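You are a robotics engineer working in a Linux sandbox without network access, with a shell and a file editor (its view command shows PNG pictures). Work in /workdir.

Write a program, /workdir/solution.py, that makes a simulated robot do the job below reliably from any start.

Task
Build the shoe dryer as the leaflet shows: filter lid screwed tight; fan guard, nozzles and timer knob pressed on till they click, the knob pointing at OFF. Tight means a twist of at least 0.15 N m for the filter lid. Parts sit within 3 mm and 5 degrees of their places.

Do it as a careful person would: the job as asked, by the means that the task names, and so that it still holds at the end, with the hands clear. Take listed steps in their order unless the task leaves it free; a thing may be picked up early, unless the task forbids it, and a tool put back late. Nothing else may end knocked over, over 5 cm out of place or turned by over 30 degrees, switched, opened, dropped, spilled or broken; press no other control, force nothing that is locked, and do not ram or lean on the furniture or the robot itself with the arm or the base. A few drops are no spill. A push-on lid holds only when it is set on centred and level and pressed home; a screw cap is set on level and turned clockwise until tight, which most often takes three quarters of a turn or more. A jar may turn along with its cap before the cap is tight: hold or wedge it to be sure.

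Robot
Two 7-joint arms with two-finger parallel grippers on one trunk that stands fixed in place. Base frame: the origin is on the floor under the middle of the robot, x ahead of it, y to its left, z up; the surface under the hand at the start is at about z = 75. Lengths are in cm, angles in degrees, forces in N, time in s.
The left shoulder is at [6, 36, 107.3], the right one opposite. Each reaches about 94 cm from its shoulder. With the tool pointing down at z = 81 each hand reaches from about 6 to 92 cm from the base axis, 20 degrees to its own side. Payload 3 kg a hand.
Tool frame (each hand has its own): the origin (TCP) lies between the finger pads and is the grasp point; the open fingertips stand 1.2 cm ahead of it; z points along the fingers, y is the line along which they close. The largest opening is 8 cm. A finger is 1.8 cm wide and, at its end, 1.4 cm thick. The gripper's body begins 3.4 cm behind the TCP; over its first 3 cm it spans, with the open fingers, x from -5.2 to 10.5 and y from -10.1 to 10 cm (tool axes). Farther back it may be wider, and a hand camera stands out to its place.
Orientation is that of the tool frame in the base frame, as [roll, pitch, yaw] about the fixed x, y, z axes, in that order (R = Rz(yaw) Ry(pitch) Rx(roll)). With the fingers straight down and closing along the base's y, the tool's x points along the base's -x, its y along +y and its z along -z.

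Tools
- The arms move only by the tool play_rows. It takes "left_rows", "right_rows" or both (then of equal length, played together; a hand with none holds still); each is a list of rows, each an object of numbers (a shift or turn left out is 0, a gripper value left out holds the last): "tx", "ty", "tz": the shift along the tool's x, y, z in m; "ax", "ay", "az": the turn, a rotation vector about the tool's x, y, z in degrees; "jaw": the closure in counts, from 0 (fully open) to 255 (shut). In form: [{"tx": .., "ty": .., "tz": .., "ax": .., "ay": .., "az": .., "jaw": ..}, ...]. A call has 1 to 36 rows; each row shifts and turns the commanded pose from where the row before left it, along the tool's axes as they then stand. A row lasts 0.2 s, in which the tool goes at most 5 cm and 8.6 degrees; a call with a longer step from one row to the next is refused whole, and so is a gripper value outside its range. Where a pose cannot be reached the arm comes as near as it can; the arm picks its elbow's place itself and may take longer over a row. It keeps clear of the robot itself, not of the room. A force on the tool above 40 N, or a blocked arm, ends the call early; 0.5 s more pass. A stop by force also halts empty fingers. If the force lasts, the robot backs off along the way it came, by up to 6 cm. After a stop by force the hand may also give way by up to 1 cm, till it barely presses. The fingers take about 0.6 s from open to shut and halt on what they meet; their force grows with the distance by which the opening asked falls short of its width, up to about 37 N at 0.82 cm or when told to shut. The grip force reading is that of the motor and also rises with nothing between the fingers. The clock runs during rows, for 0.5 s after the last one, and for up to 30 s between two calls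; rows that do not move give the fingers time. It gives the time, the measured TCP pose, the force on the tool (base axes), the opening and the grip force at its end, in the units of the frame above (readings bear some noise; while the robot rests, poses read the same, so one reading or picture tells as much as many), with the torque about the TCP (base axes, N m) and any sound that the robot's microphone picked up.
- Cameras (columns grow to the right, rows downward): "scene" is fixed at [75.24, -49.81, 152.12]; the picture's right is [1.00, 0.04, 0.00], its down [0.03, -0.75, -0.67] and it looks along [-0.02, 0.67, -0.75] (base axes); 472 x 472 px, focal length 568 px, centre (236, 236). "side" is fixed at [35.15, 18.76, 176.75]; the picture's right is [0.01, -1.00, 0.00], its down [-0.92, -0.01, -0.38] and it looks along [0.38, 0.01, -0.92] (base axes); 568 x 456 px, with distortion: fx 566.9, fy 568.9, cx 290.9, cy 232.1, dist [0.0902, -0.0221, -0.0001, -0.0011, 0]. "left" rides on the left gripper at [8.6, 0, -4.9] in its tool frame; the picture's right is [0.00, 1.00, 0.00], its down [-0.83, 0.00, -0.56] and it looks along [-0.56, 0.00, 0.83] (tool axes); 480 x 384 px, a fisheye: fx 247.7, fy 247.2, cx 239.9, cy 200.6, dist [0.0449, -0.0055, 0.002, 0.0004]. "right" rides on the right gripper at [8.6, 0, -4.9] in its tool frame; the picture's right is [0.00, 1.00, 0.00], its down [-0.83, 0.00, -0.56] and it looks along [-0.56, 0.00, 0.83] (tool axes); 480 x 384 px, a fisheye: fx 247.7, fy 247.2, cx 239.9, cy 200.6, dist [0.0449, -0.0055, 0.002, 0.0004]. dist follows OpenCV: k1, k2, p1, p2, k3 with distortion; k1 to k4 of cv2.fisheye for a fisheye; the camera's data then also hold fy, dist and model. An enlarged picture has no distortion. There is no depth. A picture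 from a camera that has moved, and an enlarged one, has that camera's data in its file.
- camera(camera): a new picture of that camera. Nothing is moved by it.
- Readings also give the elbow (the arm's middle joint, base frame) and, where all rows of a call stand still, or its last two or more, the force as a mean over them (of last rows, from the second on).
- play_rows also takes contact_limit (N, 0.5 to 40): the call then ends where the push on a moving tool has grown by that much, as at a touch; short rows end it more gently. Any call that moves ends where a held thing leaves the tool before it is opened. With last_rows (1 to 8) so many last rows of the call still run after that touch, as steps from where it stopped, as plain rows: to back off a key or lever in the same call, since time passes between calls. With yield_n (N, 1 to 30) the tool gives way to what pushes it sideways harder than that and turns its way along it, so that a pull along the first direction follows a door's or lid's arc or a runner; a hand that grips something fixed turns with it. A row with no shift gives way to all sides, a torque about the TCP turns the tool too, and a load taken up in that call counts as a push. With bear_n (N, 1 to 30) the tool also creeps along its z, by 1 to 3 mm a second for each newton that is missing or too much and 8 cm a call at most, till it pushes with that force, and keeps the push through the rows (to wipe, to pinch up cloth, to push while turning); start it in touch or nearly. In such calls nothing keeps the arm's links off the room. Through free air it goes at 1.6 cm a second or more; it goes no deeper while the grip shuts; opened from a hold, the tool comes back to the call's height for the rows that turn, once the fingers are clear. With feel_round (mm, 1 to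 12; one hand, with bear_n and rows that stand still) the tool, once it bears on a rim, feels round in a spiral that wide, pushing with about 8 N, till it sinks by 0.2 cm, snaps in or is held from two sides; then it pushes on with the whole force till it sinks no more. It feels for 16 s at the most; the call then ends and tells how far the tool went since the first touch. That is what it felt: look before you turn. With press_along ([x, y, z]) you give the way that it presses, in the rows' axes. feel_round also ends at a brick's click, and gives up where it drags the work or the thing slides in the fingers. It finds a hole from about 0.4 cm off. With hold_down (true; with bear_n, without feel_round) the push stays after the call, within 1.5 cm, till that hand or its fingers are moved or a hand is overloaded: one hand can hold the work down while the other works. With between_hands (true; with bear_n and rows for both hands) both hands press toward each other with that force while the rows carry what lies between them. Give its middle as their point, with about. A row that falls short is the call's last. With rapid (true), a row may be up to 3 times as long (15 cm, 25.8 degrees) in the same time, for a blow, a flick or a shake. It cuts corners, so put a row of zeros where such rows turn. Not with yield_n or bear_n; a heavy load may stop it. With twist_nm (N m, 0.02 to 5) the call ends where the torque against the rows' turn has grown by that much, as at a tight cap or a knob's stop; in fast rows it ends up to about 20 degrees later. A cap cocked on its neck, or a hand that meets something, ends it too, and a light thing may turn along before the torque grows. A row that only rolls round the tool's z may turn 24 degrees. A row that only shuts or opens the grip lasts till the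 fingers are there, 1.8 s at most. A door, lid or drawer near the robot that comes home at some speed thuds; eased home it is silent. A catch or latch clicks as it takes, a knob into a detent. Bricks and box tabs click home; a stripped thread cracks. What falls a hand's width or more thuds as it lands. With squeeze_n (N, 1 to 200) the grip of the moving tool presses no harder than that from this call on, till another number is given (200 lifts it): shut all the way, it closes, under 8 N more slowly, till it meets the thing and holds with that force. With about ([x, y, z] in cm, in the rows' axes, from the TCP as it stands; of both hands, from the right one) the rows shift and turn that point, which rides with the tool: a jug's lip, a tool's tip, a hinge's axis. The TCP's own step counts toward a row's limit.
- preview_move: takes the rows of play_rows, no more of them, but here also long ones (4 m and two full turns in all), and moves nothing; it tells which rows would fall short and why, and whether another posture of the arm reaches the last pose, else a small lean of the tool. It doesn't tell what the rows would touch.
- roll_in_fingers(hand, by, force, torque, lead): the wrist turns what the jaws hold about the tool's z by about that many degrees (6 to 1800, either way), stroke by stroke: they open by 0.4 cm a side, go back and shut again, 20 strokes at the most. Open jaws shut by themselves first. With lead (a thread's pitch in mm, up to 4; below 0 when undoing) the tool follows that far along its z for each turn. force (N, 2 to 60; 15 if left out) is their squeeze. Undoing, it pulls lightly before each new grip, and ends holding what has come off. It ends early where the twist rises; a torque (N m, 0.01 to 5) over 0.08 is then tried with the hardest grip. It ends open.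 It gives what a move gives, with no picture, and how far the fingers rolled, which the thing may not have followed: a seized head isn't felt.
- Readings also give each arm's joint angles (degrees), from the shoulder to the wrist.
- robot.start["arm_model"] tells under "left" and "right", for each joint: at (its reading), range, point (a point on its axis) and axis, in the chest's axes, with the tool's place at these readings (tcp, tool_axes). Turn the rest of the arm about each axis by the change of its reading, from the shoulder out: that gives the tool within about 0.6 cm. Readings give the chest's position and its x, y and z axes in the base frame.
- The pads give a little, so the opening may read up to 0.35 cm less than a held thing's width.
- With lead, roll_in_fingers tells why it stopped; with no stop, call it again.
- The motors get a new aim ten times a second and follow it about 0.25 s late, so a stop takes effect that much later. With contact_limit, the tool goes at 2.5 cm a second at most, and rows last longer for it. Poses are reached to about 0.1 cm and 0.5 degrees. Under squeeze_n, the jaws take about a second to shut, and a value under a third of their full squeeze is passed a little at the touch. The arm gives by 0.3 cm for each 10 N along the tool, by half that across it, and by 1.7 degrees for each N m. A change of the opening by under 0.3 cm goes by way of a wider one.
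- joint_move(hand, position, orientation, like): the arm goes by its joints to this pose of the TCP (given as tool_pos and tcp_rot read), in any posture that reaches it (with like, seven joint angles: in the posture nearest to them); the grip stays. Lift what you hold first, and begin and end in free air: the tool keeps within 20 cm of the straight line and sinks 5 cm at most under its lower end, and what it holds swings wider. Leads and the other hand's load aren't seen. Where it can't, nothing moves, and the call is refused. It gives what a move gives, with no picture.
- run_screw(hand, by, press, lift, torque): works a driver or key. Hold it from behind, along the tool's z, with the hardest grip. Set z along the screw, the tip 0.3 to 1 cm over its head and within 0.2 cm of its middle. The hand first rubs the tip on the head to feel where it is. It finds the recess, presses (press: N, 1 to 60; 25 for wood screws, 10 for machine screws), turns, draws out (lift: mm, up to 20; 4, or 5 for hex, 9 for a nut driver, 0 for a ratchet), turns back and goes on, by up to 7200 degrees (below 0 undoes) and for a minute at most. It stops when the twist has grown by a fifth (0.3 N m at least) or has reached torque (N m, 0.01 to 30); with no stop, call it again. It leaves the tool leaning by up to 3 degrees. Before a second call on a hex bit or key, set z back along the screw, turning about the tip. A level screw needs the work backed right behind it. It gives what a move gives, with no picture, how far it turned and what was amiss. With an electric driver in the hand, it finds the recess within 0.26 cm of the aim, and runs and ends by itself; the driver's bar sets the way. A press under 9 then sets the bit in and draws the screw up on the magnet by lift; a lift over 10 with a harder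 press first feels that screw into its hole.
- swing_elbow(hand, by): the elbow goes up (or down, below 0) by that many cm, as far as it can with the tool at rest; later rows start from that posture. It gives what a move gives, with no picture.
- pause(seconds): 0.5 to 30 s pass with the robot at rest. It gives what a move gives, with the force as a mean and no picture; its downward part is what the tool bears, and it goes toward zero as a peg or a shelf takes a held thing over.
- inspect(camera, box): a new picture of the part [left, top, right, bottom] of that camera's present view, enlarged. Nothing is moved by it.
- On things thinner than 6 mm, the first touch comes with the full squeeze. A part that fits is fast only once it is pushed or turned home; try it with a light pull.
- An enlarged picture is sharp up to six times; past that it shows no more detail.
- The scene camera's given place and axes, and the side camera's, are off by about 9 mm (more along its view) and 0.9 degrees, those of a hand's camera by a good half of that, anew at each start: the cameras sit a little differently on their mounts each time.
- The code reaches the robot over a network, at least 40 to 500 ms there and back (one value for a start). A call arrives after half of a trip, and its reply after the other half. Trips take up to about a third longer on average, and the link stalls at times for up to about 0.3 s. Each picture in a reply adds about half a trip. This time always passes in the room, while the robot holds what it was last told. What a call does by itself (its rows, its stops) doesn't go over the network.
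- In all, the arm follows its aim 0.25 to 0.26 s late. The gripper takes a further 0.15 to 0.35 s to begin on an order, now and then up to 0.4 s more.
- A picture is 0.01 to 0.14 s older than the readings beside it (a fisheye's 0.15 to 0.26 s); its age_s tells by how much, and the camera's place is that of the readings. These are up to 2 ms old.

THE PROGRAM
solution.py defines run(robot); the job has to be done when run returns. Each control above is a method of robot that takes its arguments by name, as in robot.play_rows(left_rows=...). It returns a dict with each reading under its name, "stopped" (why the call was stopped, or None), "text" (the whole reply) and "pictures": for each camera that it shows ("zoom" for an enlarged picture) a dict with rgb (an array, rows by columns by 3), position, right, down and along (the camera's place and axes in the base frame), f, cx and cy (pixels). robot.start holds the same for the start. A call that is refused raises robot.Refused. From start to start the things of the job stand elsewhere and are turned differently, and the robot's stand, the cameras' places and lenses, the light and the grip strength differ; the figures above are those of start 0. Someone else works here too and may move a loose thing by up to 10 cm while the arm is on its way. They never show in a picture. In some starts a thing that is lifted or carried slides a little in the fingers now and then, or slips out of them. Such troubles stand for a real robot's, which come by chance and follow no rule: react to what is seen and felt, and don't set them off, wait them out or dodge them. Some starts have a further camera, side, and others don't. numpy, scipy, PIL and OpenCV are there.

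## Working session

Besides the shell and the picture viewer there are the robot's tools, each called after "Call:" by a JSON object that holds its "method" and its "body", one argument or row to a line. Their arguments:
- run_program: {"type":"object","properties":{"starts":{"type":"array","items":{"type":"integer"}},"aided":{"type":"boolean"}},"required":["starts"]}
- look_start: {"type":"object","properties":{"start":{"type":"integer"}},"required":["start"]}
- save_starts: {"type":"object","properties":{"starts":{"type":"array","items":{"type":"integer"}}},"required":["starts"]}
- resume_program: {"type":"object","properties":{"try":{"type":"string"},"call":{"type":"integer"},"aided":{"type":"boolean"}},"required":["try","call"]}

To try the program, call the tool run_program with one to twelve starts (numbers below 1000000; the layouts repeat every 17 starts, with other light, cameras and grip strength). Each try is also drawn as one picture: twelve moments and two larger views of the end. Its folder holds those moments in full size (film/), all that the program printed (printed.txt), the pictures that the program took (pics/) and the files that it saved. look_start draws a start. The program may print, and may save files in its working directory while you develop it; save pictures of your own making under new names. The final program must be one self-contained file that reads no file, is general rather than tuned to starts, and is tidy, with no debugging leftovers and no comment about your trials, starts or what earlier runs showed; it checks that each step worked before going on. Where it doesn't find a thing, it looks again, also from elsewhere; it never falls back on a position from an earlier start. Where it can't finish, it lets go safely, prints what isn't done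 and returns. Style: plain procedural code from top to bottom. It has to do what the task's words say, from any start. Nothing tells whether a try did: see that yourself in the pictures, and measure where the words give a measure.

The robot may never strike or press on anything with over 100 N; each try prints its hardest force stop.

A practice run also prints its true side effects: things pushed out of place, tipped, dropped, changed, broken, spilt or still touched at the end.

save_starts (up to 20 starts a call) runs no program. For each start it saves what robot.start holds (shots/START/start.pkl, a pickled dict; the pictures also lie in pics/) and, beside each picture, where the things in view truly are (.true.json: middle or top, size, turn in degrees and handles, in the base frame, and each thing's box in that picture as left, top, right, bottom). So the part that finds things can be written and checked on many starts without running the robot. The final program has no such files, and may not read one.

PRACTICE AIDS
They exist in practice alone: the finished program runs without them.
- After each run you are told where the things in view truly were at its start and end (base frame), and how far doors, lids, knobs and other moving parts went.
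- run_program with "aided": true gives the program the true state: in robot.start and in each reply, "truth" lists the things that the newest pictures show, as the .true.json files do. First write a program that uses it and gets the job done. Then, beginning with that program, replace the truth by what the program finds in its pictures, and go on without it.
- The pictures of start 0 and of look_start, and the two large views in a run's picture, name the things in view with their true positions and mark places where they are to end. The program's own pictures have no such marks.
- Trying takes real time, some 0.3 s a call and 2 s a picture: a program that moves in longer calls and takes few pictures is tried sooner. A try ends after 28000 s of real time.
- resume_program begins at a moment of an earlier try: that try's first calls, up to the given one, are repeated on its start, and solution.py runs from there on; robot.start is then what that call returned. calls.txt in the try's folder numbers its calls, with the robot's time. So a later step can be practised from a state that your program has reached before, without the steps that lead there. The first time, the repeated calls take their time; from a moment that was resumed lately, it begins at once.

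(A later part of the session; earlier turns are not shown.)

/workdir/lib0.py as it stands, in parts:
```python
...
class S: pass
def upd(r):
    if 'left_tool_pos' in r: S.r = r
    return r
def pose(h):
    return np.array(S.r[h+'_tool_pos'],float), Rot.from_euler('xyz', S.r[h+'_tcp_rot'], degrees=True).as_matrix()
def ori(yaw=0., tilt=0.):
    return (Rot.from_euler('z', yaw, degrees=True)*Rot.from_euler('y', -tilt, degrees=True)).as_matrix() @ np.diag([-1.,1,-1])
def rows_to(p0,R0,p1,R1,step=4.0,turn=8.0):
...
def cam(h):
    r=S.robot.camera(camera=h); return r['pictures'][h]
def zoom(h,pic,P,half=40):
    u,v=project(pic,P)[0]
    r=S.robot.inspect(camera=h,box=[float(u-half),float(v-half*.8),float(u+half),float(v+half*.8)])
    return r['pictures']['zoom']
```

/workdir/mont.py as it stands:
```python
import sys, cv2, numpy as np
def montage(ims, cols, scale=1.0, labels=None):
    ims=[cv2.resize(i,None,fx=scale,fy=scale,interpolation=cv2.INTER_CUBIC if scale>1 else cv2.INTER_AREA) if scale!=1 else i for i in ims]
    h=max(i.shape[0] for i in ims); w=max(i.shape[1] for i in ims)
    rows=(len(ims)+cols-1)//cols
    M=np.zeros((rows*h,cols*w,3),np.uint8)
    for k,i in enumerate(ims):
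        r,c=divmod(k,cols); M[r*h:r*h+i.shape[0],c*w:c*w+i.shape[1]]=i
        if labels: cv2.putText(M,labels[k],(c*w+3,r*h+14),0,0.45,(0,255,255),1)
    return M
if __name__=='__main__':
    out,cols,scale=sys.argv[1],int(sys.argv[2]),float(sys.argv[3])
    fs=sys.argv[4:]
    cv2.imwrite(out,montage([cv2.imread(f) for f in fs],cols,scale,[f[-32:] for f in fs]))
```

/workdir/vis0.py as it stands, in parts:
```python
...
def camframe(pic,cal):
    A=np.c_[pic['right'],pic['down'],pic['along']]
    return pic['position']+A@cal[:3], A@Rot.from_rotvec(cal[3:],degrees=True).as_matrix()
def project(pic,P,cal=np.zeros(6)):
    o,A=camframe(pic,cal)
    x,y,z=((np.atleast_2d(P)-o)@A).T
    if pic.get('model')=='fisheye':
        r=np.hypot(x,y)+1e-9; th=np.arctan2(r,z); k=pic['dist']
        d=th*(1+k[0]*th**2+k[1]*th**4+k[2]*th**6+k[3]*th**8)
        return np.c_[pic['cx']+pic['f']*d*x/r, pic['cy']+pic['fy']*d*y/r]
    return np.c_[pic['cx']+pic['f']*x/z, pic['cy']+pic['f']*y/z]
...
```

View /workdir/tmp/a.png

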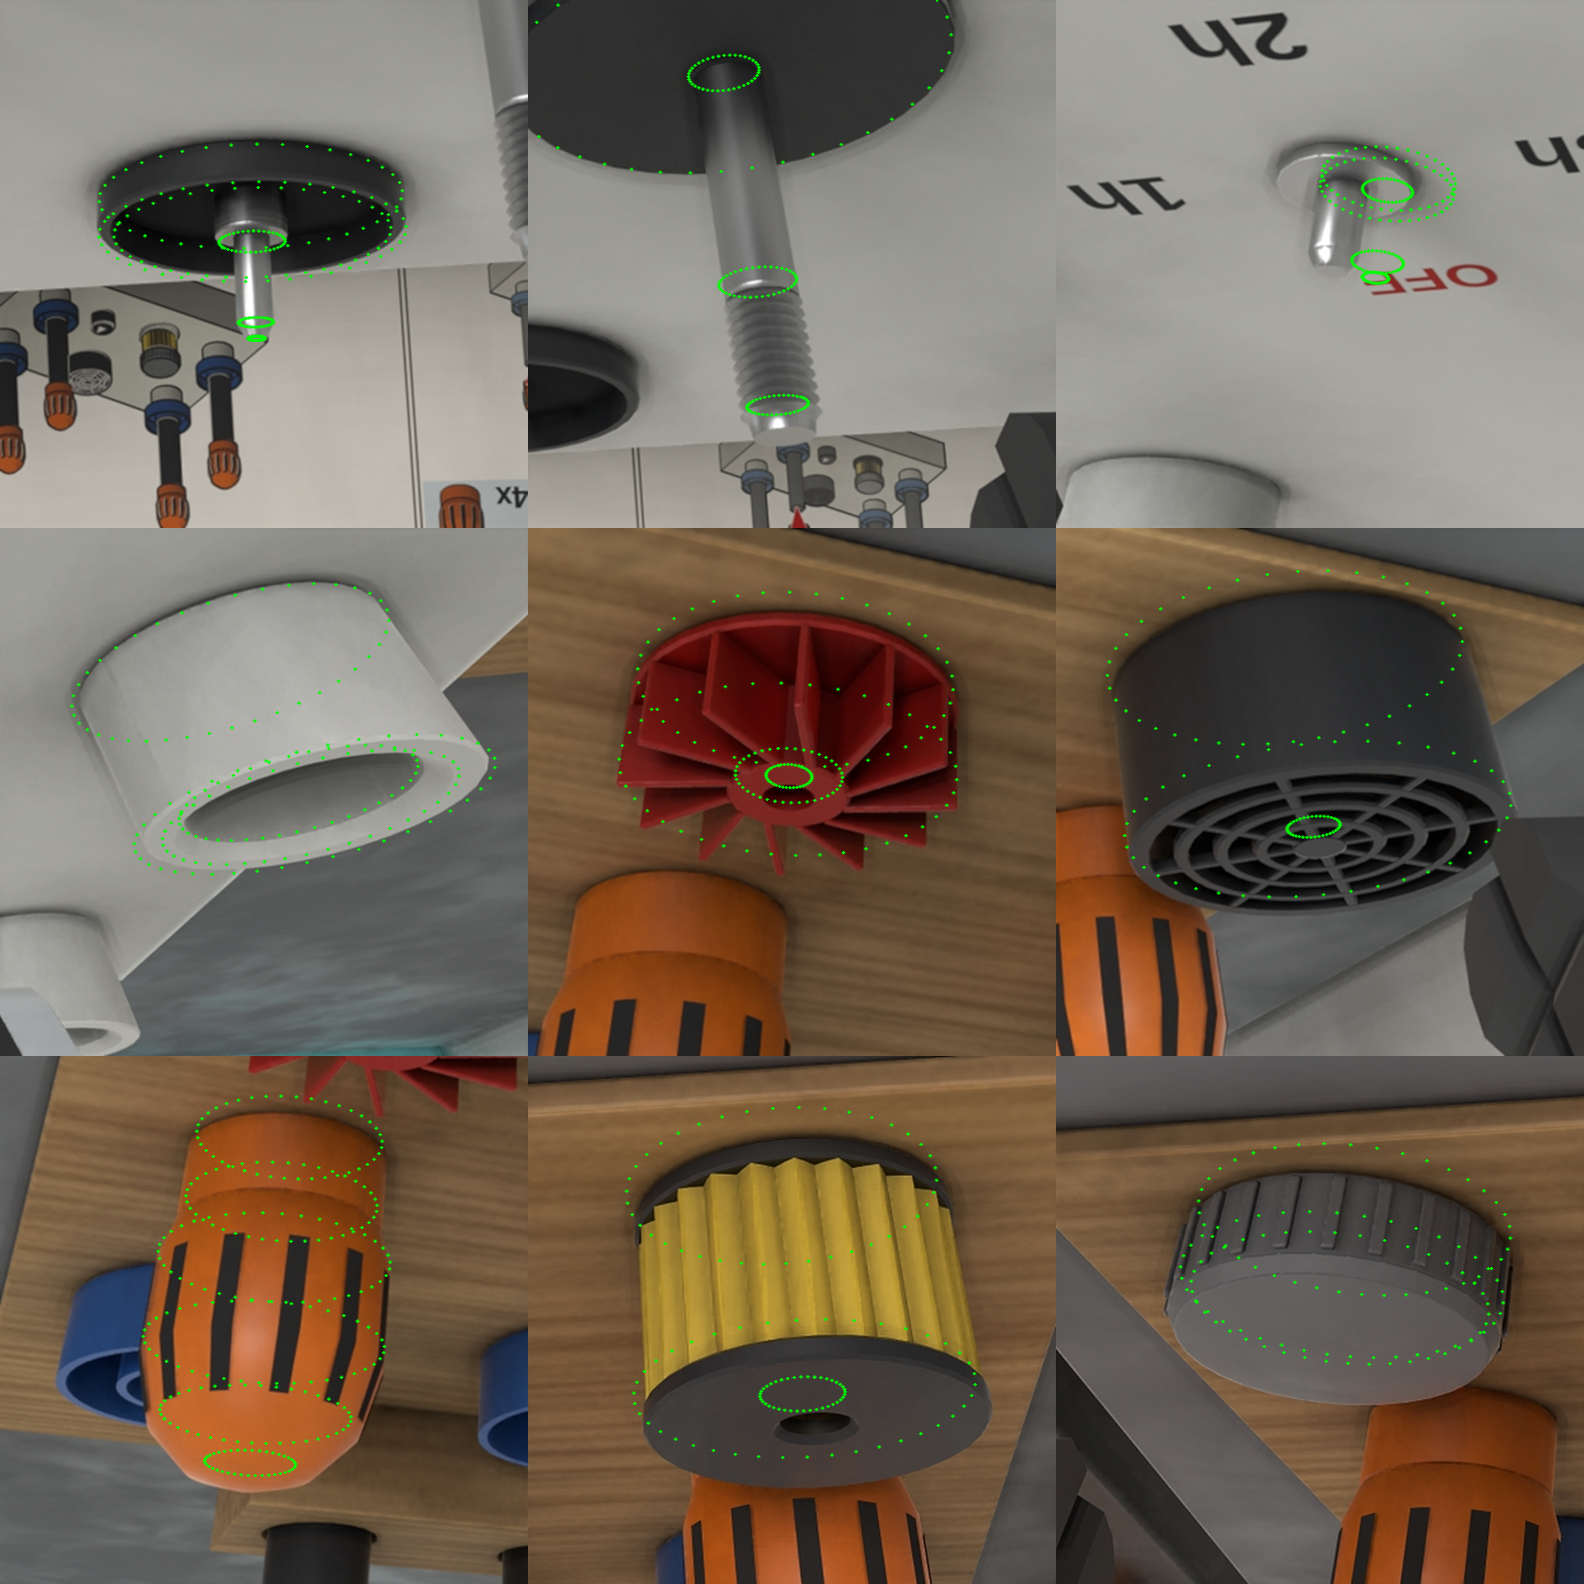

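```bash
cd /workdir; cat > tmp/ba3.py <<'EOF'
import sys; sys.path.insert(0,'/workdir')
from vis0 import *
from mont import montage
import scipy.sparse as sp
D=pickle.load(open('runs/005_start0/data.pkl','rb'))
for d in D: d['g']=cv2.GaussianBlur(d['rgb'].astype(np.float32),(0,0),0.8)
P0=pickle.load(open('tmp/P.pkl','rb'))
P=dict(x=76.68,y=19.2,yaw=.64,top=80.6,su=5.8,sv=12.25,sri=1.33,szi=2.2,sro=1.98,szo=2.4,wu=5.2,wr=2.55,wz=.55,fu=-5.0,fv=4.0,fr=2.5,fz=.15,ku=-5.0,kv=-4.5,kr=0.8,kz=.15,
  tray=75.5,whx=55.1,why=45.,whr=2.15,whh=1.4,hubr=.72,holer=.3,gx=55.1,gy=54.2,gr=2.9,gh=2.8,gr2=2.8,cx=70.,cy=45.,cr=2.8,ch=1.7,cri=1.4,chi=1.7,
  fix=63.9,fiy=-6.3,fir=2.2,fih=3.,lx=65.02,ly=-15.43,lr=2.4,lh=1.4,lr2=2.25,nx=62.,ny=45.,nr=1.65,tx=77.5,ty=49.5,tr=1.3,th=15.,knx=85.,kny=-2.,knr=1.5,knh=1.7)
for h in 'lr':
    for i in range(6): P[h+str(i)]=P0[h+str(i)]
    P[h+'0']+=0.; P[h+'1']+=-0.22; P[h+'2']+=0.33
if len(sys.argv)>1 and sys.argv[1]=='cont': P.update(pickle.load(open('tmp/P3.pkl','rb')))
names=list(P); x=np.array([P[n] for n in names])
def circles(P):
    c,s=np.cos(np.radians(P['yaw'])),np.sin(np.radians(P['yaw']))
    W=lambda u,v,z: np.array([P['x']+c*u-s*v,P['y']+s*u+c*v,P['top']+z])
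    T=lambda a,b,z: np.array([P[a],P[b],P['tray']+z])
    L=[]
    for a in (1,-1):
        for b in (1,-1):
            L.append((W(a*P['su'],b*P['sv'],P['szi']),P['sri'],'inner'))
    L.append((W(P['fu'],P['fv'],P['fz']),P['fr'],'all'))
    L.append((W(P['wu'],0,0),P['wr'],'near'))
    L.append((W(P['wu'],0,P['wz']),P['wr'],'far'))
    L.append((W(P['ku'],P['kv'],0),P['kr'],'near'))
    L.append((W(P['ku'],P['kv'],P['kz']),P['kr'],'far'))
    L+=[(T('whx','why',0),P['whr'],'near'),(T('whx','why',P['whh']),P['holer'],'all'),
        (T('gx','gy',0),P['gr'],'near'),(T('gx','gy',P['gh']),P['gr2'],'far'),
        (T('cx','cy',0),P['cr'],'near'),(T('cx','cy',P['ch']),P['cr'],'far'),
        (T('fix','fiy',0),P['fir'],'near'),(T('fix','fiy',P['fih']),P['fir'],'far'),
        (T('lx','ly',0),P['lr'],'near'),(T('lx','ly',P['lh']),P['lr2'],'far'),
        (T('nx','ny',0),P['nr'],'near'),(T('tx','ty',P['th']),P['tr'],'far'),
        (T('knx','kny',0),P['knr'],'near'),(T('knx','kny',P['knh']),P['knr'],'far')]
    return L
ang=np.arange(48)*2*np.pi/48
U=np.c_[np.cos(ang),np.sin(ang),0*ang]
def cal(P,d): return np.array([P[d['hand'][0]+str(i)] for i in range(6)])
use=[i for i,d in enumerate(D) if 'model' not in d]
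def measure(P,rng):
    M=[]
    for i in use:
        d=D[i]; o,_=camframe(d,cal(P,d))
        for k,(c,r,mode) in enumerate(circles(P)):
            X=c+r*U; v=o-c; el=np.degrees(np.arctan2(v[2],np.hypot(*v[:2]))); f=U@(v*[1,1,0])/np.hypot(*v[:2])
            ok=np.ones(48,bool); lim=r/np.hypot(*v[:2])
            if mode=='near': ok=f>lim+0.3
            if mode=='far': ok=f<lim-0.3
            if mode=='inner' and el<50: ok=f<-0.0
            if el<35 and mode=='inner': continue
            if (X-o)[0]@d['along']<3: continue
            uv=project(d,X,cal(P,d)); t=np.roll(uv,-1,0)-np.roll(uv,1,0); n=np.c_[t[:,1],-t[:,0]]; n/=np.linalg.norm(n,axis=1)[:,None]
            sc=d['f']/np.linalg.norm(v); R=max(2.,rng*sc); s=np.arange(-R,R+.01,0.25)
            if sc<35: continue
            H,Wd=d['g'].shape[:2]
            ok&=(uv[:,0]>R+3)&(uv[:,0]<Wd-R-3)&(uv[:,1]>R+3)&(uv[:,1]<H-R-3)
            if ok.sum()<8: continue
            q=uv[ok,None]+s[None,:,None]*n[ok,None]
            prof=np.stack([map_coordinates(d['g'][...,ch],[q[...,1]-.5,q[...,0]-.5],order=1) for ch in range(3)],-1)
            g=np.linalg.norm(np.gradient(cv2.GaussianBlur(prof,(9,1),2),axis=1),axis=2); j=g.argmax(1); good=(j>0)&(j<len(s)-1)&(g.max(1)>0.7)
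            j=np.clip(j,1,len(s)-2); a=np.arange(len(j))
            dj=0.5*(g[a,j-1]-g[a,j+1])/(g[a,j-1]-2*g[a,j]+g[a,j+1]-1e-9)
            e=uv[ok]+(s[j]+0.25*dj)[:,None]*n[ok]
            if good.sum()>5: M.append((i,k,np.where(ok)[0][good],e[good],n[ok][good],sc))
    return M
def res(x,M,split=False):
    P=dict(zip(names,x)); C=circles(P); out=[]
    for i,k,idx,e,n,sc in M:
        uv=project(D[i],C[k][0]+C[k][1]*U[idx],cal(P,D[i]))
        out.append(np.sum((uv-e)*n,1)/sc*10)
    return out if split else np.concatenate(out+[(x-x0)*0.1])
if __name__=='__main__':
  x0=x.copy()
  for rng in (0.35,0.25,0.18,0.12,0.08):
    M=measure(dict(zip(names,x)),rng)
    s=least_squares(res,x,args=(M,),loss='cauchy',f_scale=rng*1.5,max_nfev=12); x=s.x
    print(rng,len(s.fun),np.median(np.abs(s.fun)))
  P=dict(zip(names,x)); print({k:round(float(v),3) for k,v in P.items()})
  pickle.dump(P,open('tmp/P3.pkl','wb'))
  print(' | '.join(f"{i},{k}:{len(r)} {np.median(np.abs(r)):.2f}" for (i,k,idx,e,n,sc),r in zip(M,res(x,M,True))))
EOF
python3 tmp/ba3.py
```

```text
0.35 1720 0.17553437084252538
0.25 1738 0.11377175433728146
0.18 1725 0.09655941043304743
0.12 1713 0.07602124747475468
0.08 1708 0.06925372355815722
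{'x': 76.667, 'y': 19.188, 'yaw': 0.569, 'top': 80.781, 'su': 5.811, 'sv': 12.224, 'sri': 1.334, 'szi': 2.317, 'sro': 1.98, 'szo': 2.4, 'wu': 5.216, 'wr': 2.539, 'wz': 0.592, 'fu': -4.993, 'fv': 4.005, 'fr': 2.505, 'fz': 0.293, 'ku': -5.0, 'kv': -4.528, 'kr': 0.786, 'kz': 0.195, 'tray': 75.748, 'whx': 55.125, 'why': 45.004, 'whr': 2.175, 'whh': 1.347, 'hubr': 0.72, 'holer': 0.334, 'gx': 55.1, 'gy': 54.466, 'gr': 3.151, 'gh': 2.455, 'gr2': 2.898, 'cx': 70.083, 'cy': 44.986, 'cr': 2.815, 'ch': 1.556, 'cri': 1.4, 'chi': 1.7, 'fix': 63.889, 'fiy': -6.284, 'fir': 2.167, 'fih': 2.952, 'lx': 65.018, 'ly': -15.421, 'lr': 2.405, 'lh': 1.469, 'lr2': 2.244, 'nx': 62.038, 'ny': 45.02, 'nr': 1.78, 'tx': 77.512, 'ty': 49.561, 'tr': 1.192, 'th': 15.009, 'knx': 84.543, 'kny': -1.827, 'knr': 1.148, 'knh': 2.804, 'l0': 0.07, 'l1': 0.468, 'l2': 0.257, 'l3': 0.163, 'l4': 0.019, 'l5': 0.091, 'r0': -0.092, 'r1': 0.046, 'r2': 0.51, 'r3': -0.377, 'r4': -0.353, 'r5': -0.192}
1,5:16 0.05 | 1,6:23 0.13 | 2,4:39 0.07 | 3,7:16 0.07 | 3,8:22 0.18 | 4,0:24 0.12 | 5,1:48 0.05 | 7,3:48 0.11 | 9,5:16 0.07 | 9,6:22 0.07 | 10,4:35 0.08 | 11,7:15 0.08 | 11,8:23 0.08 | 12,0:24 0.04 | 14,2:48 0.04 | 14,13:14 0.35 | 16,5:15 0.06 | 16,6:23 0.10 | 17,7:17 0.08 | 17,8:22 0.36 | 18,1:24 0.19 | 18,21:12 0.26 | 18,22:13 0.32 | 19,3:48 0.12 | 21,7:18 0.51 | 21,8:20 0.19 | 22,3:48 0.14 | 24,5:18 0.15 | 24,6:19 0.05 | 25,4:22 0.04 | 25,6:8 0.04 | 26,7:18 0.14 | 26,8:14 0.07 | 32,19:12 0.09 | 33,13:15 0.08 | 33,14:23 0.06 | 35,20:20 0.01 | 37,9:15 0.06 | 37,10:48 0.03 | 38,11:16 0.19 | 38,12:22 0.04 | 39,19:16 0.07 | 40,13:16 0.04 | 40,14:23 0.18 | 44,9:17 0.25 | 44,10:48 0.05 | 44,19:18 0.06 | 45,11:17 0.26 | 45,12:18 0.25 | 46,13:8 0.26 | 46,14:8 0.17 | 46,19:18 0.06 | 47,13:8 0.17 | 47,14:8 0.26 | 47,19:14 0.11 | 48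,14:8 0.28 | 50,16:23 0.08 | 52,21:8 0.21 | 52,22:12 0.51 | 54,6:21 0.03 | 56,3:48 0.01 | 59,5:17 0.19 | 59,6:21 0.05 | 60,4:43 0.07 | 61,3:48 0.02 | 63,15:10 0.36 | 63,16:27 0.07 | 64,17:17 0.18 | 64,18:22 0.31 | 65,22:7 0.38 | 69,22:8 0.49 | 74,15:18 0.70 | 74,16:21 0.04 | 75,17:17 0.04 | 75,18:21 0.02 | 76,16:20 0.06
```

```bash
cd /workdir; cat >> lib0.py <<'EOF'
STD=('clock','left_','right_','chest','left joints','right joints')
def extra(r): return [l for l in r['text'].split('\n') if not l.startswith(STD)]
def play(h,rows,tag='',**kw):
    r=upd(S.robot.play_rows(**{h+'_rows':rows},**kw))
    if tag: print(tag,r[h+'_tool_pos'],r[h+'_tcp_rot'],'F',r[h+'_contact_force'],'T',r[h+'_torque'],'open',r[h+'_opening'],r[h+'_gripper_force'],r['stopped'],extra(r))
    return r
def mv(h,p,R=None,step=4.0,tag='',jaw=None,**kw):
    p0,R0=pose(h)
    if R is None: R=R0
    rows=rows_to(p0,R0,np.array(p,float),R,step)
    if jaw is not None: rows[0]['jaw']=jaw
    for i in range(0,len(rows),35):
        r=play(h,rows[i:i+35],tag,**kw)
        if r['stopped']: break
    return r
def settle(h,p,R,tol=0.06):
    for k in range(6):
        q,Q=pose(h); e=np.linalg.norm((q-p)[:2]); a=np.linalg.norm(Rot.from_matrix(Q@R.T).as_rotvec(degrees=True))
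        if e<tol and a<0.3 and abs(q[2]-p[2])<0.15: break
        mv(h,q+(p-q)*(1 if k==0 else .6),R)
    q,Q=pose(h); print('  settled',k,q-p,a)
def jaw_for(w): return float(np.clip(255*(1-w/8.0),0,255))
def shot(h,half=60,P=None):
    pic=cam(h)
    if half: zoom(h,pic,pose(h)[0] if P is None else P,half)
def pick(h,xy,z,R,w,sq=15,up=90):
    p=np.r_[xy,z]
    mv(h,[xy[0],xy[1],max(up,pose(h)[0][2])],R,jaw=jaw_for(w)); mv(h,p+[0,0,4],R); settle(h,p+[0,0,4],R,0.15)
    mv(h,p,R,step=1,contact_limit=6,tag='down'); settle(h,p,R,0.1)
    play(h,[{'jaw':255}],'grip',squeeze_n=sq)
    mv(h,p+[0,0,3],R,step=1.5); mv(h,[xy[0],xy[1],up],R,tag='lifted')
EOF
cat > e4.py <<'EOF'
def run(robot):
    S.robot=robot; S.r=robot.start; h='left'
    c,s=np.cos(np.radians(.57)),np.sin(np.radians(.57))
    W=lambda u,v: np.array([76.667+c*u-s*v,19.188+s*u+c*v])
    mv('right',[45,-38,106],ori(0,0))
    R=ori(0,0)
    mv(h,[55,20,78],R,jaw=255); mv(h,[55,20,75],R,step=.2,contact_limit=3,tag='table')
    mv(h,[55,20,88],R); mv(h,[76,26,88],R); mv(h,[76,26,83.5],R); mv(h,[76,26,80],R,step=.2,contact_limit=3,tag='base')
    mv(h,[76,26,90],R)
    pick(h,[55.12,45],76.95,ori(0,0),6.0); shot(h)
    R=ori(-12,0); w=W(5.2,0)
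    mv(h,np.r_[w,90],R); mv(h,np.r_[w,84.8],R); settle(h,np.r_[w,84.8],R); shot(h)
    mv(h,np.r_[w,82],R,step=.3,contact_limit=4,tag='wheel in'); shot(h)
    play(h,[{'jaw':jaw_for(6)}],'open'); mv(h,np.r_[w,90],R); shot(h,40,np.r_[w,82])
    pick(h,[55.1,54.2],77.6,ori(0,0),7.6,sq=30); shot(h,80)
    mv(h,np.r_[w,90],R); mv(h,np.r_[w,85.5],R); settle(h,np.r_[w,85.5],R)
    mv(h,np.r_[w,82],R,step=.3,contact_limit=4,tag='guard touch'); shot(h,80)
    for f in (8,14,20,28):
        r=play(h,[{}]*5,'bear%d'%f,bear_n=f)
    play(h,[{'jaw':0}],'open'); mv(h,np.r_[w,92],R); shot(h,40,np.r_[w,82])
    R=ori(-30,0)
    pick(h,[63.89,-6.28],77.9,R,6.0,up=92); shot(h)
    w=W(-5,4); R=ori(-10,0)
    mv(h,np.r_[w,92],R); mv(h,np.r_[w,87.8],R); settle(h,np.r_[w,87.8],R)
    mv(h,np.r_[w,82.5],R,step=.3,contact_limit=4,tag='filter in'); shot(h)
    play(h,[{'jaw':jaw_for(6)}],'open'); mv(h,np.r_[w,92],R)
    R=ori(-40,0)
    pick(h,[65.02,-15.42],76.95,R,6.5,sq=30,up=92); shot(h)
    R=ori(60,0)
    mv(h,np.r_[w,92],R); mv(h,np.r_[w,86.9],R); settle(h,np.r_[w,86.9],R)
    mv(h,np.r_[w,84],R,step=.2,contact_limit=3,tag='lid touch'); shot(h)
    for k in range(5):
        r=play(h,[{'az':9}]*5,'turn',bear_n=5,twist_nm=0.25)
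        if r['stopped']: break
    shot(h)
EOF
cat lib0.py e4.py > solution.py
```

```text
(no output)
```

Call:
{"method": "run_program", "body": {
  "starts": [0],
  "aided": true
}}

```text
start 0: the program ran to its end; ended at 187 s after 122 calls; force stops 3, the hardest at 48 N; side effects: dryer lid is still touched; picture: runs/006_start0/film.png
truly, at the start (base frame, cm): dryer base middle [76.6, 19.2, 80.0], turned -89.0 degrees; air tube middle [77.5, 49.5, 83.0], turned -90.0 degrees; drip collar middle [70.0, 54.2, 76.3], turned -90.0 degrees; air tube middle [86.7, -8.1, 83.0], turned -83.0 degrees; drip collar middle [78.7, -4.4, 76.3], turned -83.0 degrees; air tube middle [77.5, 55.7, 83.0], turned -90.0 degrees; drip collar middle [70.0, 45.0, 76.3], turned -90.0 degrees; air tube middle [87.5, -14.2, 83.0], turned -83.0 degrees; drip collar middle [79.8, -13.6, 76.3], turned -83.0 degrees; fan wheel middle [55.1, 45.0, 76.2], turned -90.0 degrees; air filter middle [63.9, -6.3, 77.0], turned -83.0 degrees; nozzle middle [62.0, 54.2, 78.2], turned -90.0 degrees; nozzle middle [70.7, -5.4, 78.2], turned -83.0 degrees; nozzle middle [62.0, 45.0, 78.2], turned -90.0 degrees; nozzle middle [71.9, -14.6, 78.2], turned -83.0 degrees; fan guard middle [55.1, 54.2, 76.9], turned -90.0 degrees
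truly, at the end (base frame, cm): dryer base middle [76.6, 19.2, 80.0], turned -89.0 degrees; air tube middle [77.5, 49.6, 83.0], turned -90.0 degrees; drip collar middle [70.1, 54.2, 76.3], turned -90.0 degrees; air tube middle [86.7, -8.1, 83.0], turned -83.0 degrees; drip collar middle [78.7, -4.4, 76.3], turned -83.0 degrees; air tube middle [77.6, 55.8, 83.0], turned -90.0 degrees; drip collar middle [70.0, 45.0, 76.3], turned -90.0 degrees; air tube middle [87.5, -14.2, 83.0], turned -83.0 degrees; drip collar middle [79.8, -13.6, 76.3], turned -83.0 degrees; fan wheel middle [81.9, 19.2, 82.0], turned -102.0 degrees; air filter middle [71.7, 23.1, 82.4], turned -64.0 degrees; nozzle middle [62.1, 54.2, 78.2], turned -90.0 degrees; nozzle middle [70.7, -5.4, 78.2], turned -83.0 degrees; nozzle middle [62.0, 45.0, 78.2], turned -90.0 degrees; nozzle middle [71.9, -14.6, 78.2], turned -83.0 degrees; fan guard middle [55.9, 52.2, 76.9], turned -90.0 degrees
dest at 48 N']
  settled 2 [ 0.003 -0.028 -0.14 ] 0.2
filter in [71.61, 23.11, 87.31] [180.0, 0.2, 170.0] F [-0.1, 0.8, -0.1] T [0.06, -0.01, 0.04] open 4.36 14.2 stopped in row 3 (left hand): the force on the tool changed by as much as was asked; the commanded pose now lies on the row's line, as far along as the tool got ['stops so far: 3, the hardest at 48 N', "stopped in row 3 (left hand): the force on the tool changed by as much as was asked; the commanded pose now lies on the row's line, as far along as the tool got"]
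open [71.63, 23.11, 87.32] [180.0, 0.2, 170.0] F [0.3, 0.7, 0.2] T [0.01, -0.01, -0.02] open 5.97 0.1 None ['stops so far: 3, the hardest at 48 N']
  settled 5 [-0.1   0.04 -0.01] 0.3605550008178021
down [64.96, -15.59, 76.92] [180.0, 0.1, 139.8] F [1.1, 0.4, -0.2] T [0.01, 0.0, 0.02] open 6.5 0.1 None ['stops so far: 3, the hardest at 48 N']
  settled 2 [-0.05  0.07  0.01] 0.24487766449526882
grip [65.01, -15.37, 76.93] [-179.8, -0.1, 139.9] F [-0.5, 0.3, -0.3] T [0.03, 0.0, 0.01] open 4.66 28.8 None ['stops so far: 3, the hardest at 48 N']
lifted [65.18, -15.29, 92.09] [179.8, 0.1, 139.9] F [-0.4, 1.2, 0.7] T [-0.01, 0.0, 0.0] open 4.66 29.2 None ['stops so far: 3, the hardest at 48 N']
  settled 2 [ 0.013 -0.038  0.01 ] 0.1414213472624321
lid touch [71.58, 23.1, 85.72] [-179.9, -0.4, -120.0] F [0.0, -1.1, 0.7] T [0.0, 0.05, -0.01] open 4.66 28.8 stopped in row 9 (left hand): the force on the tool changed by as much as was asked; the commanded pose now lies on the row's line, as far along as the tool got ['stops so far: 3, the hardest at 48 N', "stopped in row 9 (left hand): the force on the tool changed by as much as was asked; the commanded pose now lies on the row's line, as far along as the tool got"]
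turn [71.58, 23.11, 85.7] [-179.9, 0.0, -165.0] F [-0.8, 0.6, 4.2] T [0.01, 0.02, -0.01] open 4.66 28.7 None ['stops so far: 3, the hardest at 48 N']
turn [71.58, 23.12, 85.69] [180.0, 0.0, 150.0] F [-1.6, -0.1, 3.3] T [0.04, 0.05, 0.04] open 4.66 28.5 None ['stops so far: 3, the hardest at 48 N']
turn [71.59, 23.12, 85.67] [179.7, 0.2, 105.1] F [-3.2, 0.6, 5.0] T [0.02, 0.02, 0.0] open 4.66 28.6 None ['stops so far: 3, the hardest at 48 N']
turn [71.58, 23.12, 85.63] [179.5, 0.1, 59.9] F [2.1, -0.6, 3.3] T [0.0, -0.05, -0.01] open 4.66 29.0 None ['stops so far: 3, the hardest at 48 N']
turn [71.59, 23.12, 85.61] [179.6, -0.1, 15.0] F [1.3, 0.7, 4.3] T [-0.01, -0.11, -0.03] open 4.66 28.3 None ['stops so far: 3, the hardest at 48 N']
```

```bash
cd /workdir; cat runs/006_start0/printed.txt;  python3 mont.py tmp/a.png 4 0.8 $(ls runs/006_start0/pics/*zoom.png)
```

```text
table [55.07, 20.02, 76.26] [179.9, 0.0, 179.9] F [0.1, -0.4, -0.1] T [-0.02, 0.02, 0.02] open 0.0 28.7 stopped in row 11 (left hand): the force on the tool changed by as much as was asked; the commanded pose now lies on the row's line, as far along as the tool got ["stopped in row 11 (left hand): the force on the tool changed by as much as was asked; the commanded pose now lies on the row's line, as far along as the tool got"]
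base [76.07, 25.82, 81.84] [-179.7, 0.0, -179.7] F [0.2, -0.2, 0.0] T [0.01, 0.01, 0.01] open 0.0 29.1 stopped in row 11 (left hand): the force on the tool changed by as much as was asked; the commanded pose now lies on the row's line, as far along as the tool got ["stopped in row 11 (left hand): the force on the tool changed by as much as was asked; the commanded pose now lies on the row's line, as far along as the tool got"]
  settled 1 [-0.12  0.01 -0.08] 0.2236067750451253
down [55.27, 45.14, 76.91] [-179.7, 0.0, 180.0] F [0.2, 0.0, 0.5] T [-0.01, 0.0, -0.01] open 5.98 0.0 None []
  settled 1 [-0.03 -0.02 -0.02] 0.24487766449526485
grip [55.1, 44.96, 76.93] [179.8, -0.1, 180.0] F [0.1, -0.3, 0.3] T [-0.01, 0.01, -0.01] open 4.37 13.6 None []
lifted [55.06, 45.0, 89.84] [-179.7, -0.1, 180.0] F [-0.1, -0.1, -0.8] T [-0.01, -0.02, 0.01] open 4.37 13.8 None []
  settled 5 [-0.037 -0.16  -0.05 ] 0.2998835205649759
wheel in [81.86, 19.24, 82.7] [180.0, -0.3, 168.3] F [-0.5, -0.1, -0.7] T [-0.03, -0.02, 0.0] open 4.37 13.5 stopped in row 9 (left hand): the force on the tool changed by as much as was asked; the commanded pose now lies on the row's line, as far along as the tool got ["stopped in row 9 (left hand): the force on the tool changed by as much as was asked; the commanded pose now lies on the row's line, as far along as the tool got"]
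open [81.86, 19.23, 82.71] [180.0, -0.2, 168.3] F [-0.5, 0.7, -0.1] T [-0.02, -0.02, 0.02] open 5.98 0.1 None []
  settled 5 [0.02 0.03 0.01] 0.41256419636746716
down [55.09, 54.2, 79.57] [179.8, 0.1, -179.8] F [-0.6, 0.3, -0.6] T [-0.03, -0.02, -0.02] open 7.56 0.1 stopped in row 4 (left hand): the force on the tool changed by as much as was asked; the commanded pose now lies on the row's line, as far along as the tool got ["stopped in row 4 (left hand): the force on the tool changed by as much as was asked; the commanded pose now lies on the row's line, as far along as the tool got"]
  settled 5 [0.46 0.09 1.84] 1.3192617747892426
grip [55.6, 54.1, 79.52] [179.2, 0.7, 179.9] F [-1.1, -5.8, 30.0] T [-0.17, 0.09, 0.02] open 0.0 12.8 None ['stops so far: 3, the hardest at 48 N']
lifted [54.94, 53.92, 89.99] [180.0, -0.4, -179.9] F [-0.1, -0.3, -1.1] T [-0.02, 0.0, -0.05] open 0.0 13.0 None ['stops so far: 3, the hardest at 48 N']
  settled 4 [ 0.013 -0.03  -0.04 ] 0.10000000000000002
guard touch [81.76, 19.26, 84.18] [180.0, 0.1, 168.0] F [-0.5, 0.0, -0.2] T [0.02, 0.01, 0.01] open 0.0 12.2 stopped in row 7 (left hand): the force on the tool changed by as much as was asked; the commanded pose now lies on the row's line, as far along as the tool got ['stops so far: 3, the hardest at 48 N', "stopped in row 7 (left hand): the force on the tool changed by as much as was asked; the commanded pose now lies on the row's line, as far along as the tool got"]
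bear8 [81.77, 19.26, 84.18] [180.0, 0.2, 168.0] F [-4.4, 1.2, 8.0] T [-0.02, 0.05, 0.02] open 0.0 12.3 None ['stops so far: 3, the hardest at 48 N']
bear14 [81.77, 19.26, 84.18] [-180.0, 0.3, 168.0] F [-7.8, 0.6, 13.6] T [0.03, 0.12, 0.01] open 0.0 12.4 None ['stops so far: 3, the hardest at 48 N']
bear20 [81.77, 19.26, 84.18] [-180.0, 0.3, 168.0] F [-10.9, 2.3, 20.3] T [0.01, 0.12, 0.03] open 0.0 12.8 None ['stops so far: 3, the hardest at 48 N']
bear28 [81.77, 19.26, 84.18] [-180.0, 0.5, 168.0] F [-16.9, 4.1, 29.0] T [0.04, 0.19, 0.01] open 0.0 13.2 None ['stops so far: 3, the hardest at 48 N']
open [81.87, 19.25, 84.06] [180.0, 0.3, 168.0] F [-0.3, 0.2, 0.2] T [0.03, 0.03, 0.02] open 7.99 0.0 None ['stops so far: 3, the hardest at 48 N']
  settled 1 [-0.04  0.05  0.09] 0.19999999999998497
down [64.0, -6.16, 78.16] [-180.0, 0.0, 149.7] F [0.0, -0.6, -0.3] T [-0.01, 0.03, -0.05] open 6.0 0.0 None ['stops so far: 3, the hardest at 48 N']
  settled 2 [-0.09 -0.01  0.06] 0.19999999999998497
grip [63.81, -6.29, 77.95] [180.0, 0.0, 150.2] F [0.1, -0.5, 0.7] T [-0.03, -0.04, -0.03] open 4.36 14.0 None ['stops so far: 3, the hardest at 48 N']
lifted [63.77, -6.13, 91.65] [-179.7, -0.1, 149.8] F [0.9, 0.3, 0.1] T [0.01, 0.02, 0.02] open 4.36 14.1 None ['stops so far: 3, the hardest at 48 N']
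  settled 2 [ 0.003 -0.028 -0.14 ] 0.2
filter in [71.61, 23.11, 87.31] [180.0, 0.2, 170.0] F [-0.1, 0.8, -0.1] T [0.06, -0.01, 0.04] open 4.36 14.2 stopped in row 3 (left hand): the force on the tool changed by as much as was asked; the commanded pose now lies on the row's line, as far along as the tool got ['stops so far: 3, the hardest at 48 N', "stopped in row 3 (left hand): the force on the tool changed by as much as was asked; the commanded pose now lies on the row's line, as far along as the tool got"]
open [71.63, 23.11, 87.32] [180.0, 0.2, 170.0] F [0.3, 0.7, 0.2] T [0.01, -0.01, -0.02] open 5.97 0.1 None ['stops so far: 3, the hardest at 48 N']
  settled 5 [-0.1   0.04 -0.01] 0.3605550008178021
down [64.96, -15.59, 76.92] [180.0, 0.1, 139.8] F [1.1, 0.4, -0.2] T [0.01, 0.0, 0.02] open 6.5 0.1 None ['stops so far: 3, the hardest at 48 N']
  settled 2 [-0.05  0.07  0.01] 0.24487766449526882
grip [65.01, -15.37, 76.93] [-179.8, -0.1, 139.9] F [-0.5, 0.3, -0.3] T [0.03, 0.0, 0.01] open 4.66 28.8 None ['stops so far: 3, the hardest at 48 N']
lifted [65.18, -15.29, 92.09] [179.8, 0.1, 139.9] F [-0.4, 1.2, 0.7] T [-0.01, 0.0, 0.0] open 4.66 29.2 None ['stops so far: 3, the hardest at 48 N']
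  settled 2 [ 0.013 -0.038  0.01 ] 0.1414213472624321
lid touch [71.58, 23.1, 85.72] [-179.9, -0.4, -120.0] F [0.0, -1.1, 0.7] T [0.0, 0.05, -0.01] open 4.66 28.8 stopped in row 9 (left hand): the force on the tool changed by as much as was asked; the commanded pose now lies on the row's line, as far along as the tool got ['stops so far: 3, the hardest at 48 N', "stopped in row 9 (left hand): the force on the tool changed by as much as was asked; the commanded pose now lies on the row's line, as far along as the tool got"]
turn [71.58, 23.11, 85.7] [-179.9, 0.0, -165.0] F [-0.8, 0.6, 4.2] T [0.01, 0.02, -0.01] open 4.66 28.7 None ['stops so far: 3, the hardest at 48 N']
turn [71.58, 23.12, 85.69] [180.0, 0.0, 150.0] F [-1.6, -0.1, 3.3] T [0.04, 0.05, 0.04] open 4.66 28.5 None ['stops so far: 3, the hardest at 48 N']
turn [71.59, 23.12, 85.67] [179.7, 0.2, 105.1] F [-3.2, 0.6, 5.0] T [0.02, 0.02, 0.0] open 4.66 28.6 None ['stops so far: 3, the hardest at 48 N']
turn [71.58, 23.12, 85.63] [179.5, 0.1, 59.9] F [2.1, -0.6, 3.3] T [0.0, -0.05, -0.01] open 4.66 29.0 None ['stops so far: 3, the hardest at 48 N']
turn [71.59, 23.12, 85.61] [179.6, -0.1, 15.0] F [1.3, 0.7, 4.3] T [-0.01, -0.11, -0.03] open 4.66 28.3 None ['stops so far: 3, the hardest at 48 N']
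```

View /workdir/tmp/a.png

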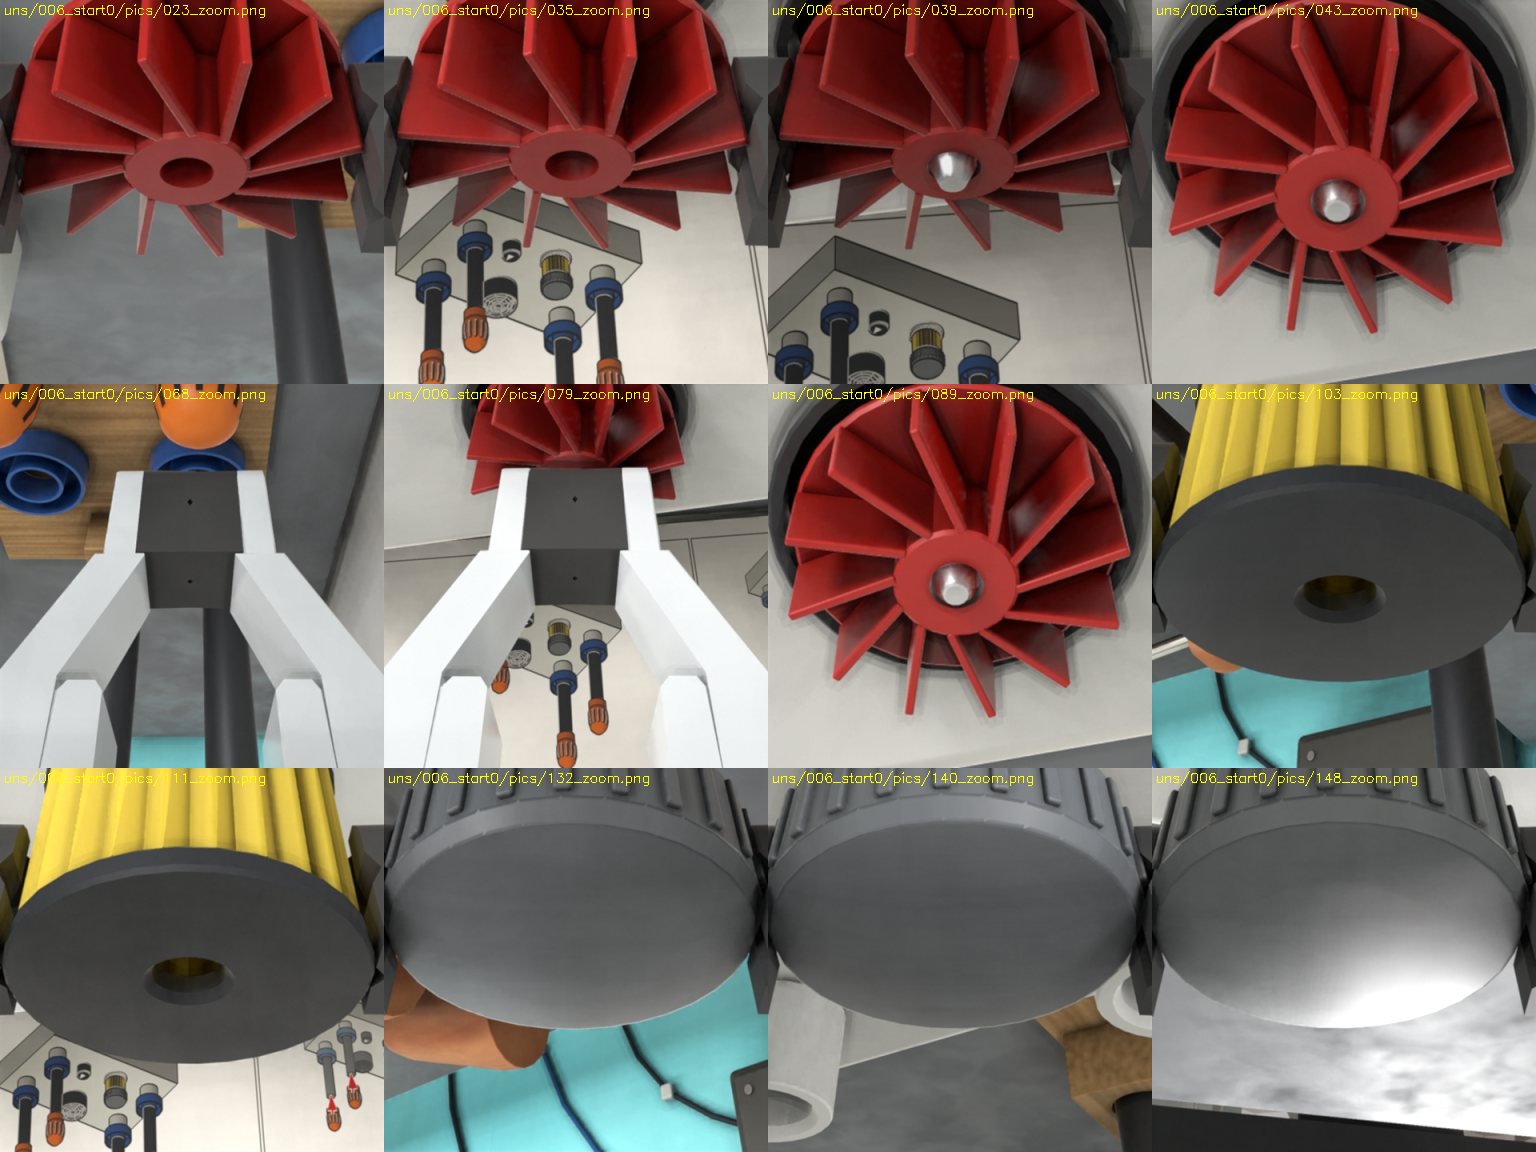

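```bash
cd /workdir; ls runs/006_start0/film runs/006_start0/pics/*left.png; sed -n 1,60p runs/006_start0/calls.txt | cut -c1-110 | sed -n 8,48p; python3 - <<'EOF'
import cv2,glob
from mont import montage
fs=sorted(glob.glob('runs/006_start0/film/*.png'))[:7]
ims=[cv2.imread(f) for f in fs]
print(ims[0].shape)
cv2.imwrite('tmp/a.png',montage([i[60:200,110:300] for i in ims],4,2,[f[-10:] for f in fs]))
EOF
```

```text
runs/006_start0/pics/000_left.png
runs/006_start0/pics/022_left.png
runs/006_start0/pics/034_left.png
runs/006_start0/pics/038_left.png
runs/006_start0/pics/042_left.png
runs/006_start0/pics/067_left.png
runs/006_start0/pics/078_left.png
runs/006_start0/pics/088_left.png
runs/006_start0/pics/102_left.png
runs/006_start0/pics/110_left.png
runs/006_start0/pics/131_left.png
runs/006_start0/pics/139_left.png
runs/006_start0/pics/147_left.png

runs/006_start0/film:
00_0s.png
01_13s.png
02_30s.png
03_42s.png
04_61s.png
05_73s.png
06_95s.png
07_106s.png
08_129s.png
09_145s.png
10_171s.png
11_187s.png
8 17.5 s play_rows
9 19.9 s play_rows
10 21.5 s play_rows
11 22.6 s play_rows
12 25.1 s play_rows
13 26.3 s play_rows
14 28.7 s play_rows
15 30.2 s play_rows
16 31.7 s play_rows
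17 32.0 s camera
18 32.7 s inspect
19 36.5 s play_rows
20 37.8 s play_rows
21 39.7 s play_rows
22 40.8 s play_rows
23 42.0 s play_rows
24 43.2 s play_rows
25 44.4 s play_rows
26 45.5 s play_rows
27 45.9 s camera
28 46.7 s inspect
29 49.6 s play_rows
30 50.0 s camera
31 50.6 s inspect
32 52.4 s play_rows
33 53.7 s play_rows
34 54.2 s camera
35 54.8 s inspect
36 59.1 s play_rows
37 61.4 s play_rows
38 62.8 s play_rows
39 63.9 s play_rows
40 65.1 s play_rows
41 66.2 s play_rows
42 67.4 s play_rows
43 68.5 s play_rows
44 70.7 s play_rows
45 72.1 s play_rows
46 73.2 s play_rows
47 74.5 s play_rows
48 75.5 s play_rows
(400, 640, 3)
```

View /workdir/tmp/a.png

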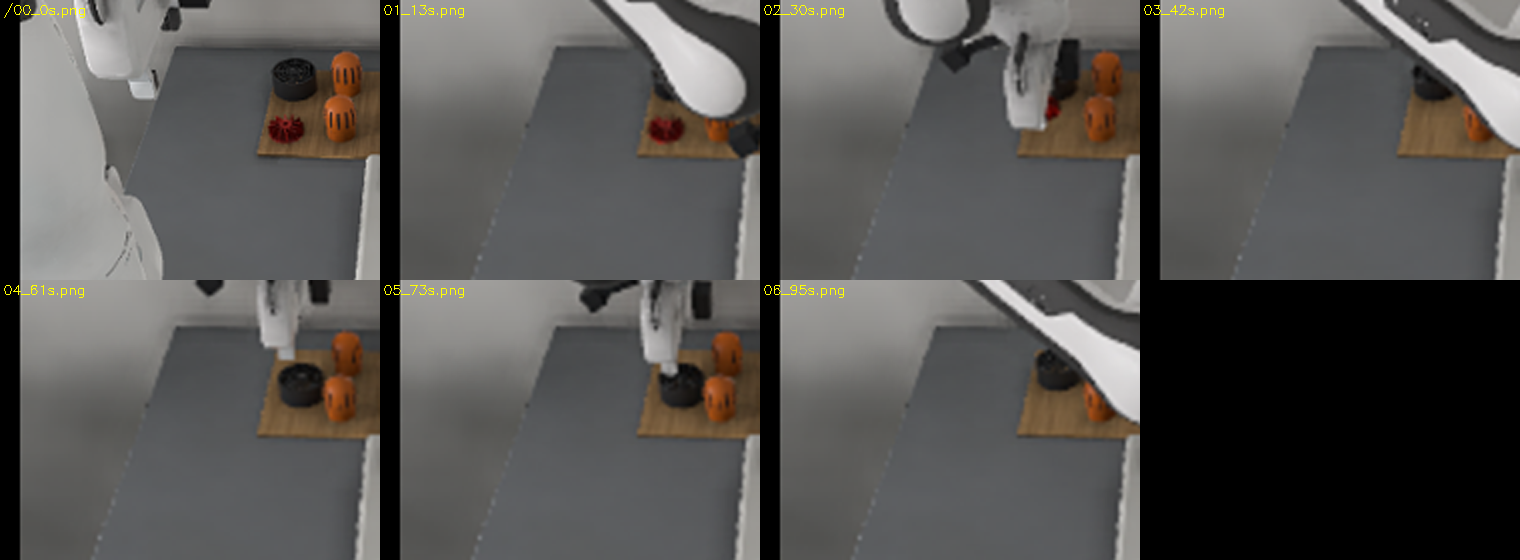

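```bash
cd /workdir; cat > tmp/top.py <<'EOF'
import sys; sys.path.insert(0,'/workdir')
from vis0 import *
from mont import montage
def proj_side(pic,P):
    P=P-pic['position']; x,y,z=P@pic['right'],P@pic['down'],P@pic['along']; x=x/z; y=y/z
    if pic.get('model')=='radial':
        k=pic['dist']; r=x*x+y*y; f=1+k[0]*r+k[1]*r*r; x,y=x*f,y*f
    return np.c_[pic['cx']+pic['f']*x,pic['cy']+pic.get('fy',pic['f'])*y]
ims=[]
for s in range(17):
    st=pickle.load(open(f'shots/{s}/start.pkl','rb')); d=st['pictures']['side']
    xs=np.arange(115,35,-0.28); ys=np.arange(82,-30,-0.28)
    X,Y=np.meshgrid(xs,ys,indexing='ij')
    uv=proj_side(d,np.c_[X.ravel(),Y.ravel(),np.full(X.size,75.)]).reshape(*X.shape,2).astype(np.float32)
    im=cv2.remap(d['rgb'][...,::-1].copy(),uv[...,0],uv[...,1],cv2.INTER_LINEAR)
    for x in range(40,115,10):
        for y in range(-30,82,10): cv2.circle(im,(int((82-y)/.28),int((115-x)/.28)),1,(0,255,0) if y and x!=90 else (0,0,255),-1)
    ims.append(im)
cv2.imwrite('tmp/a.png',montage(ims,4,1,[str(i) for i in range(17)]))
EOF
python3 tmp/top.py
```

```text
(no output)
```

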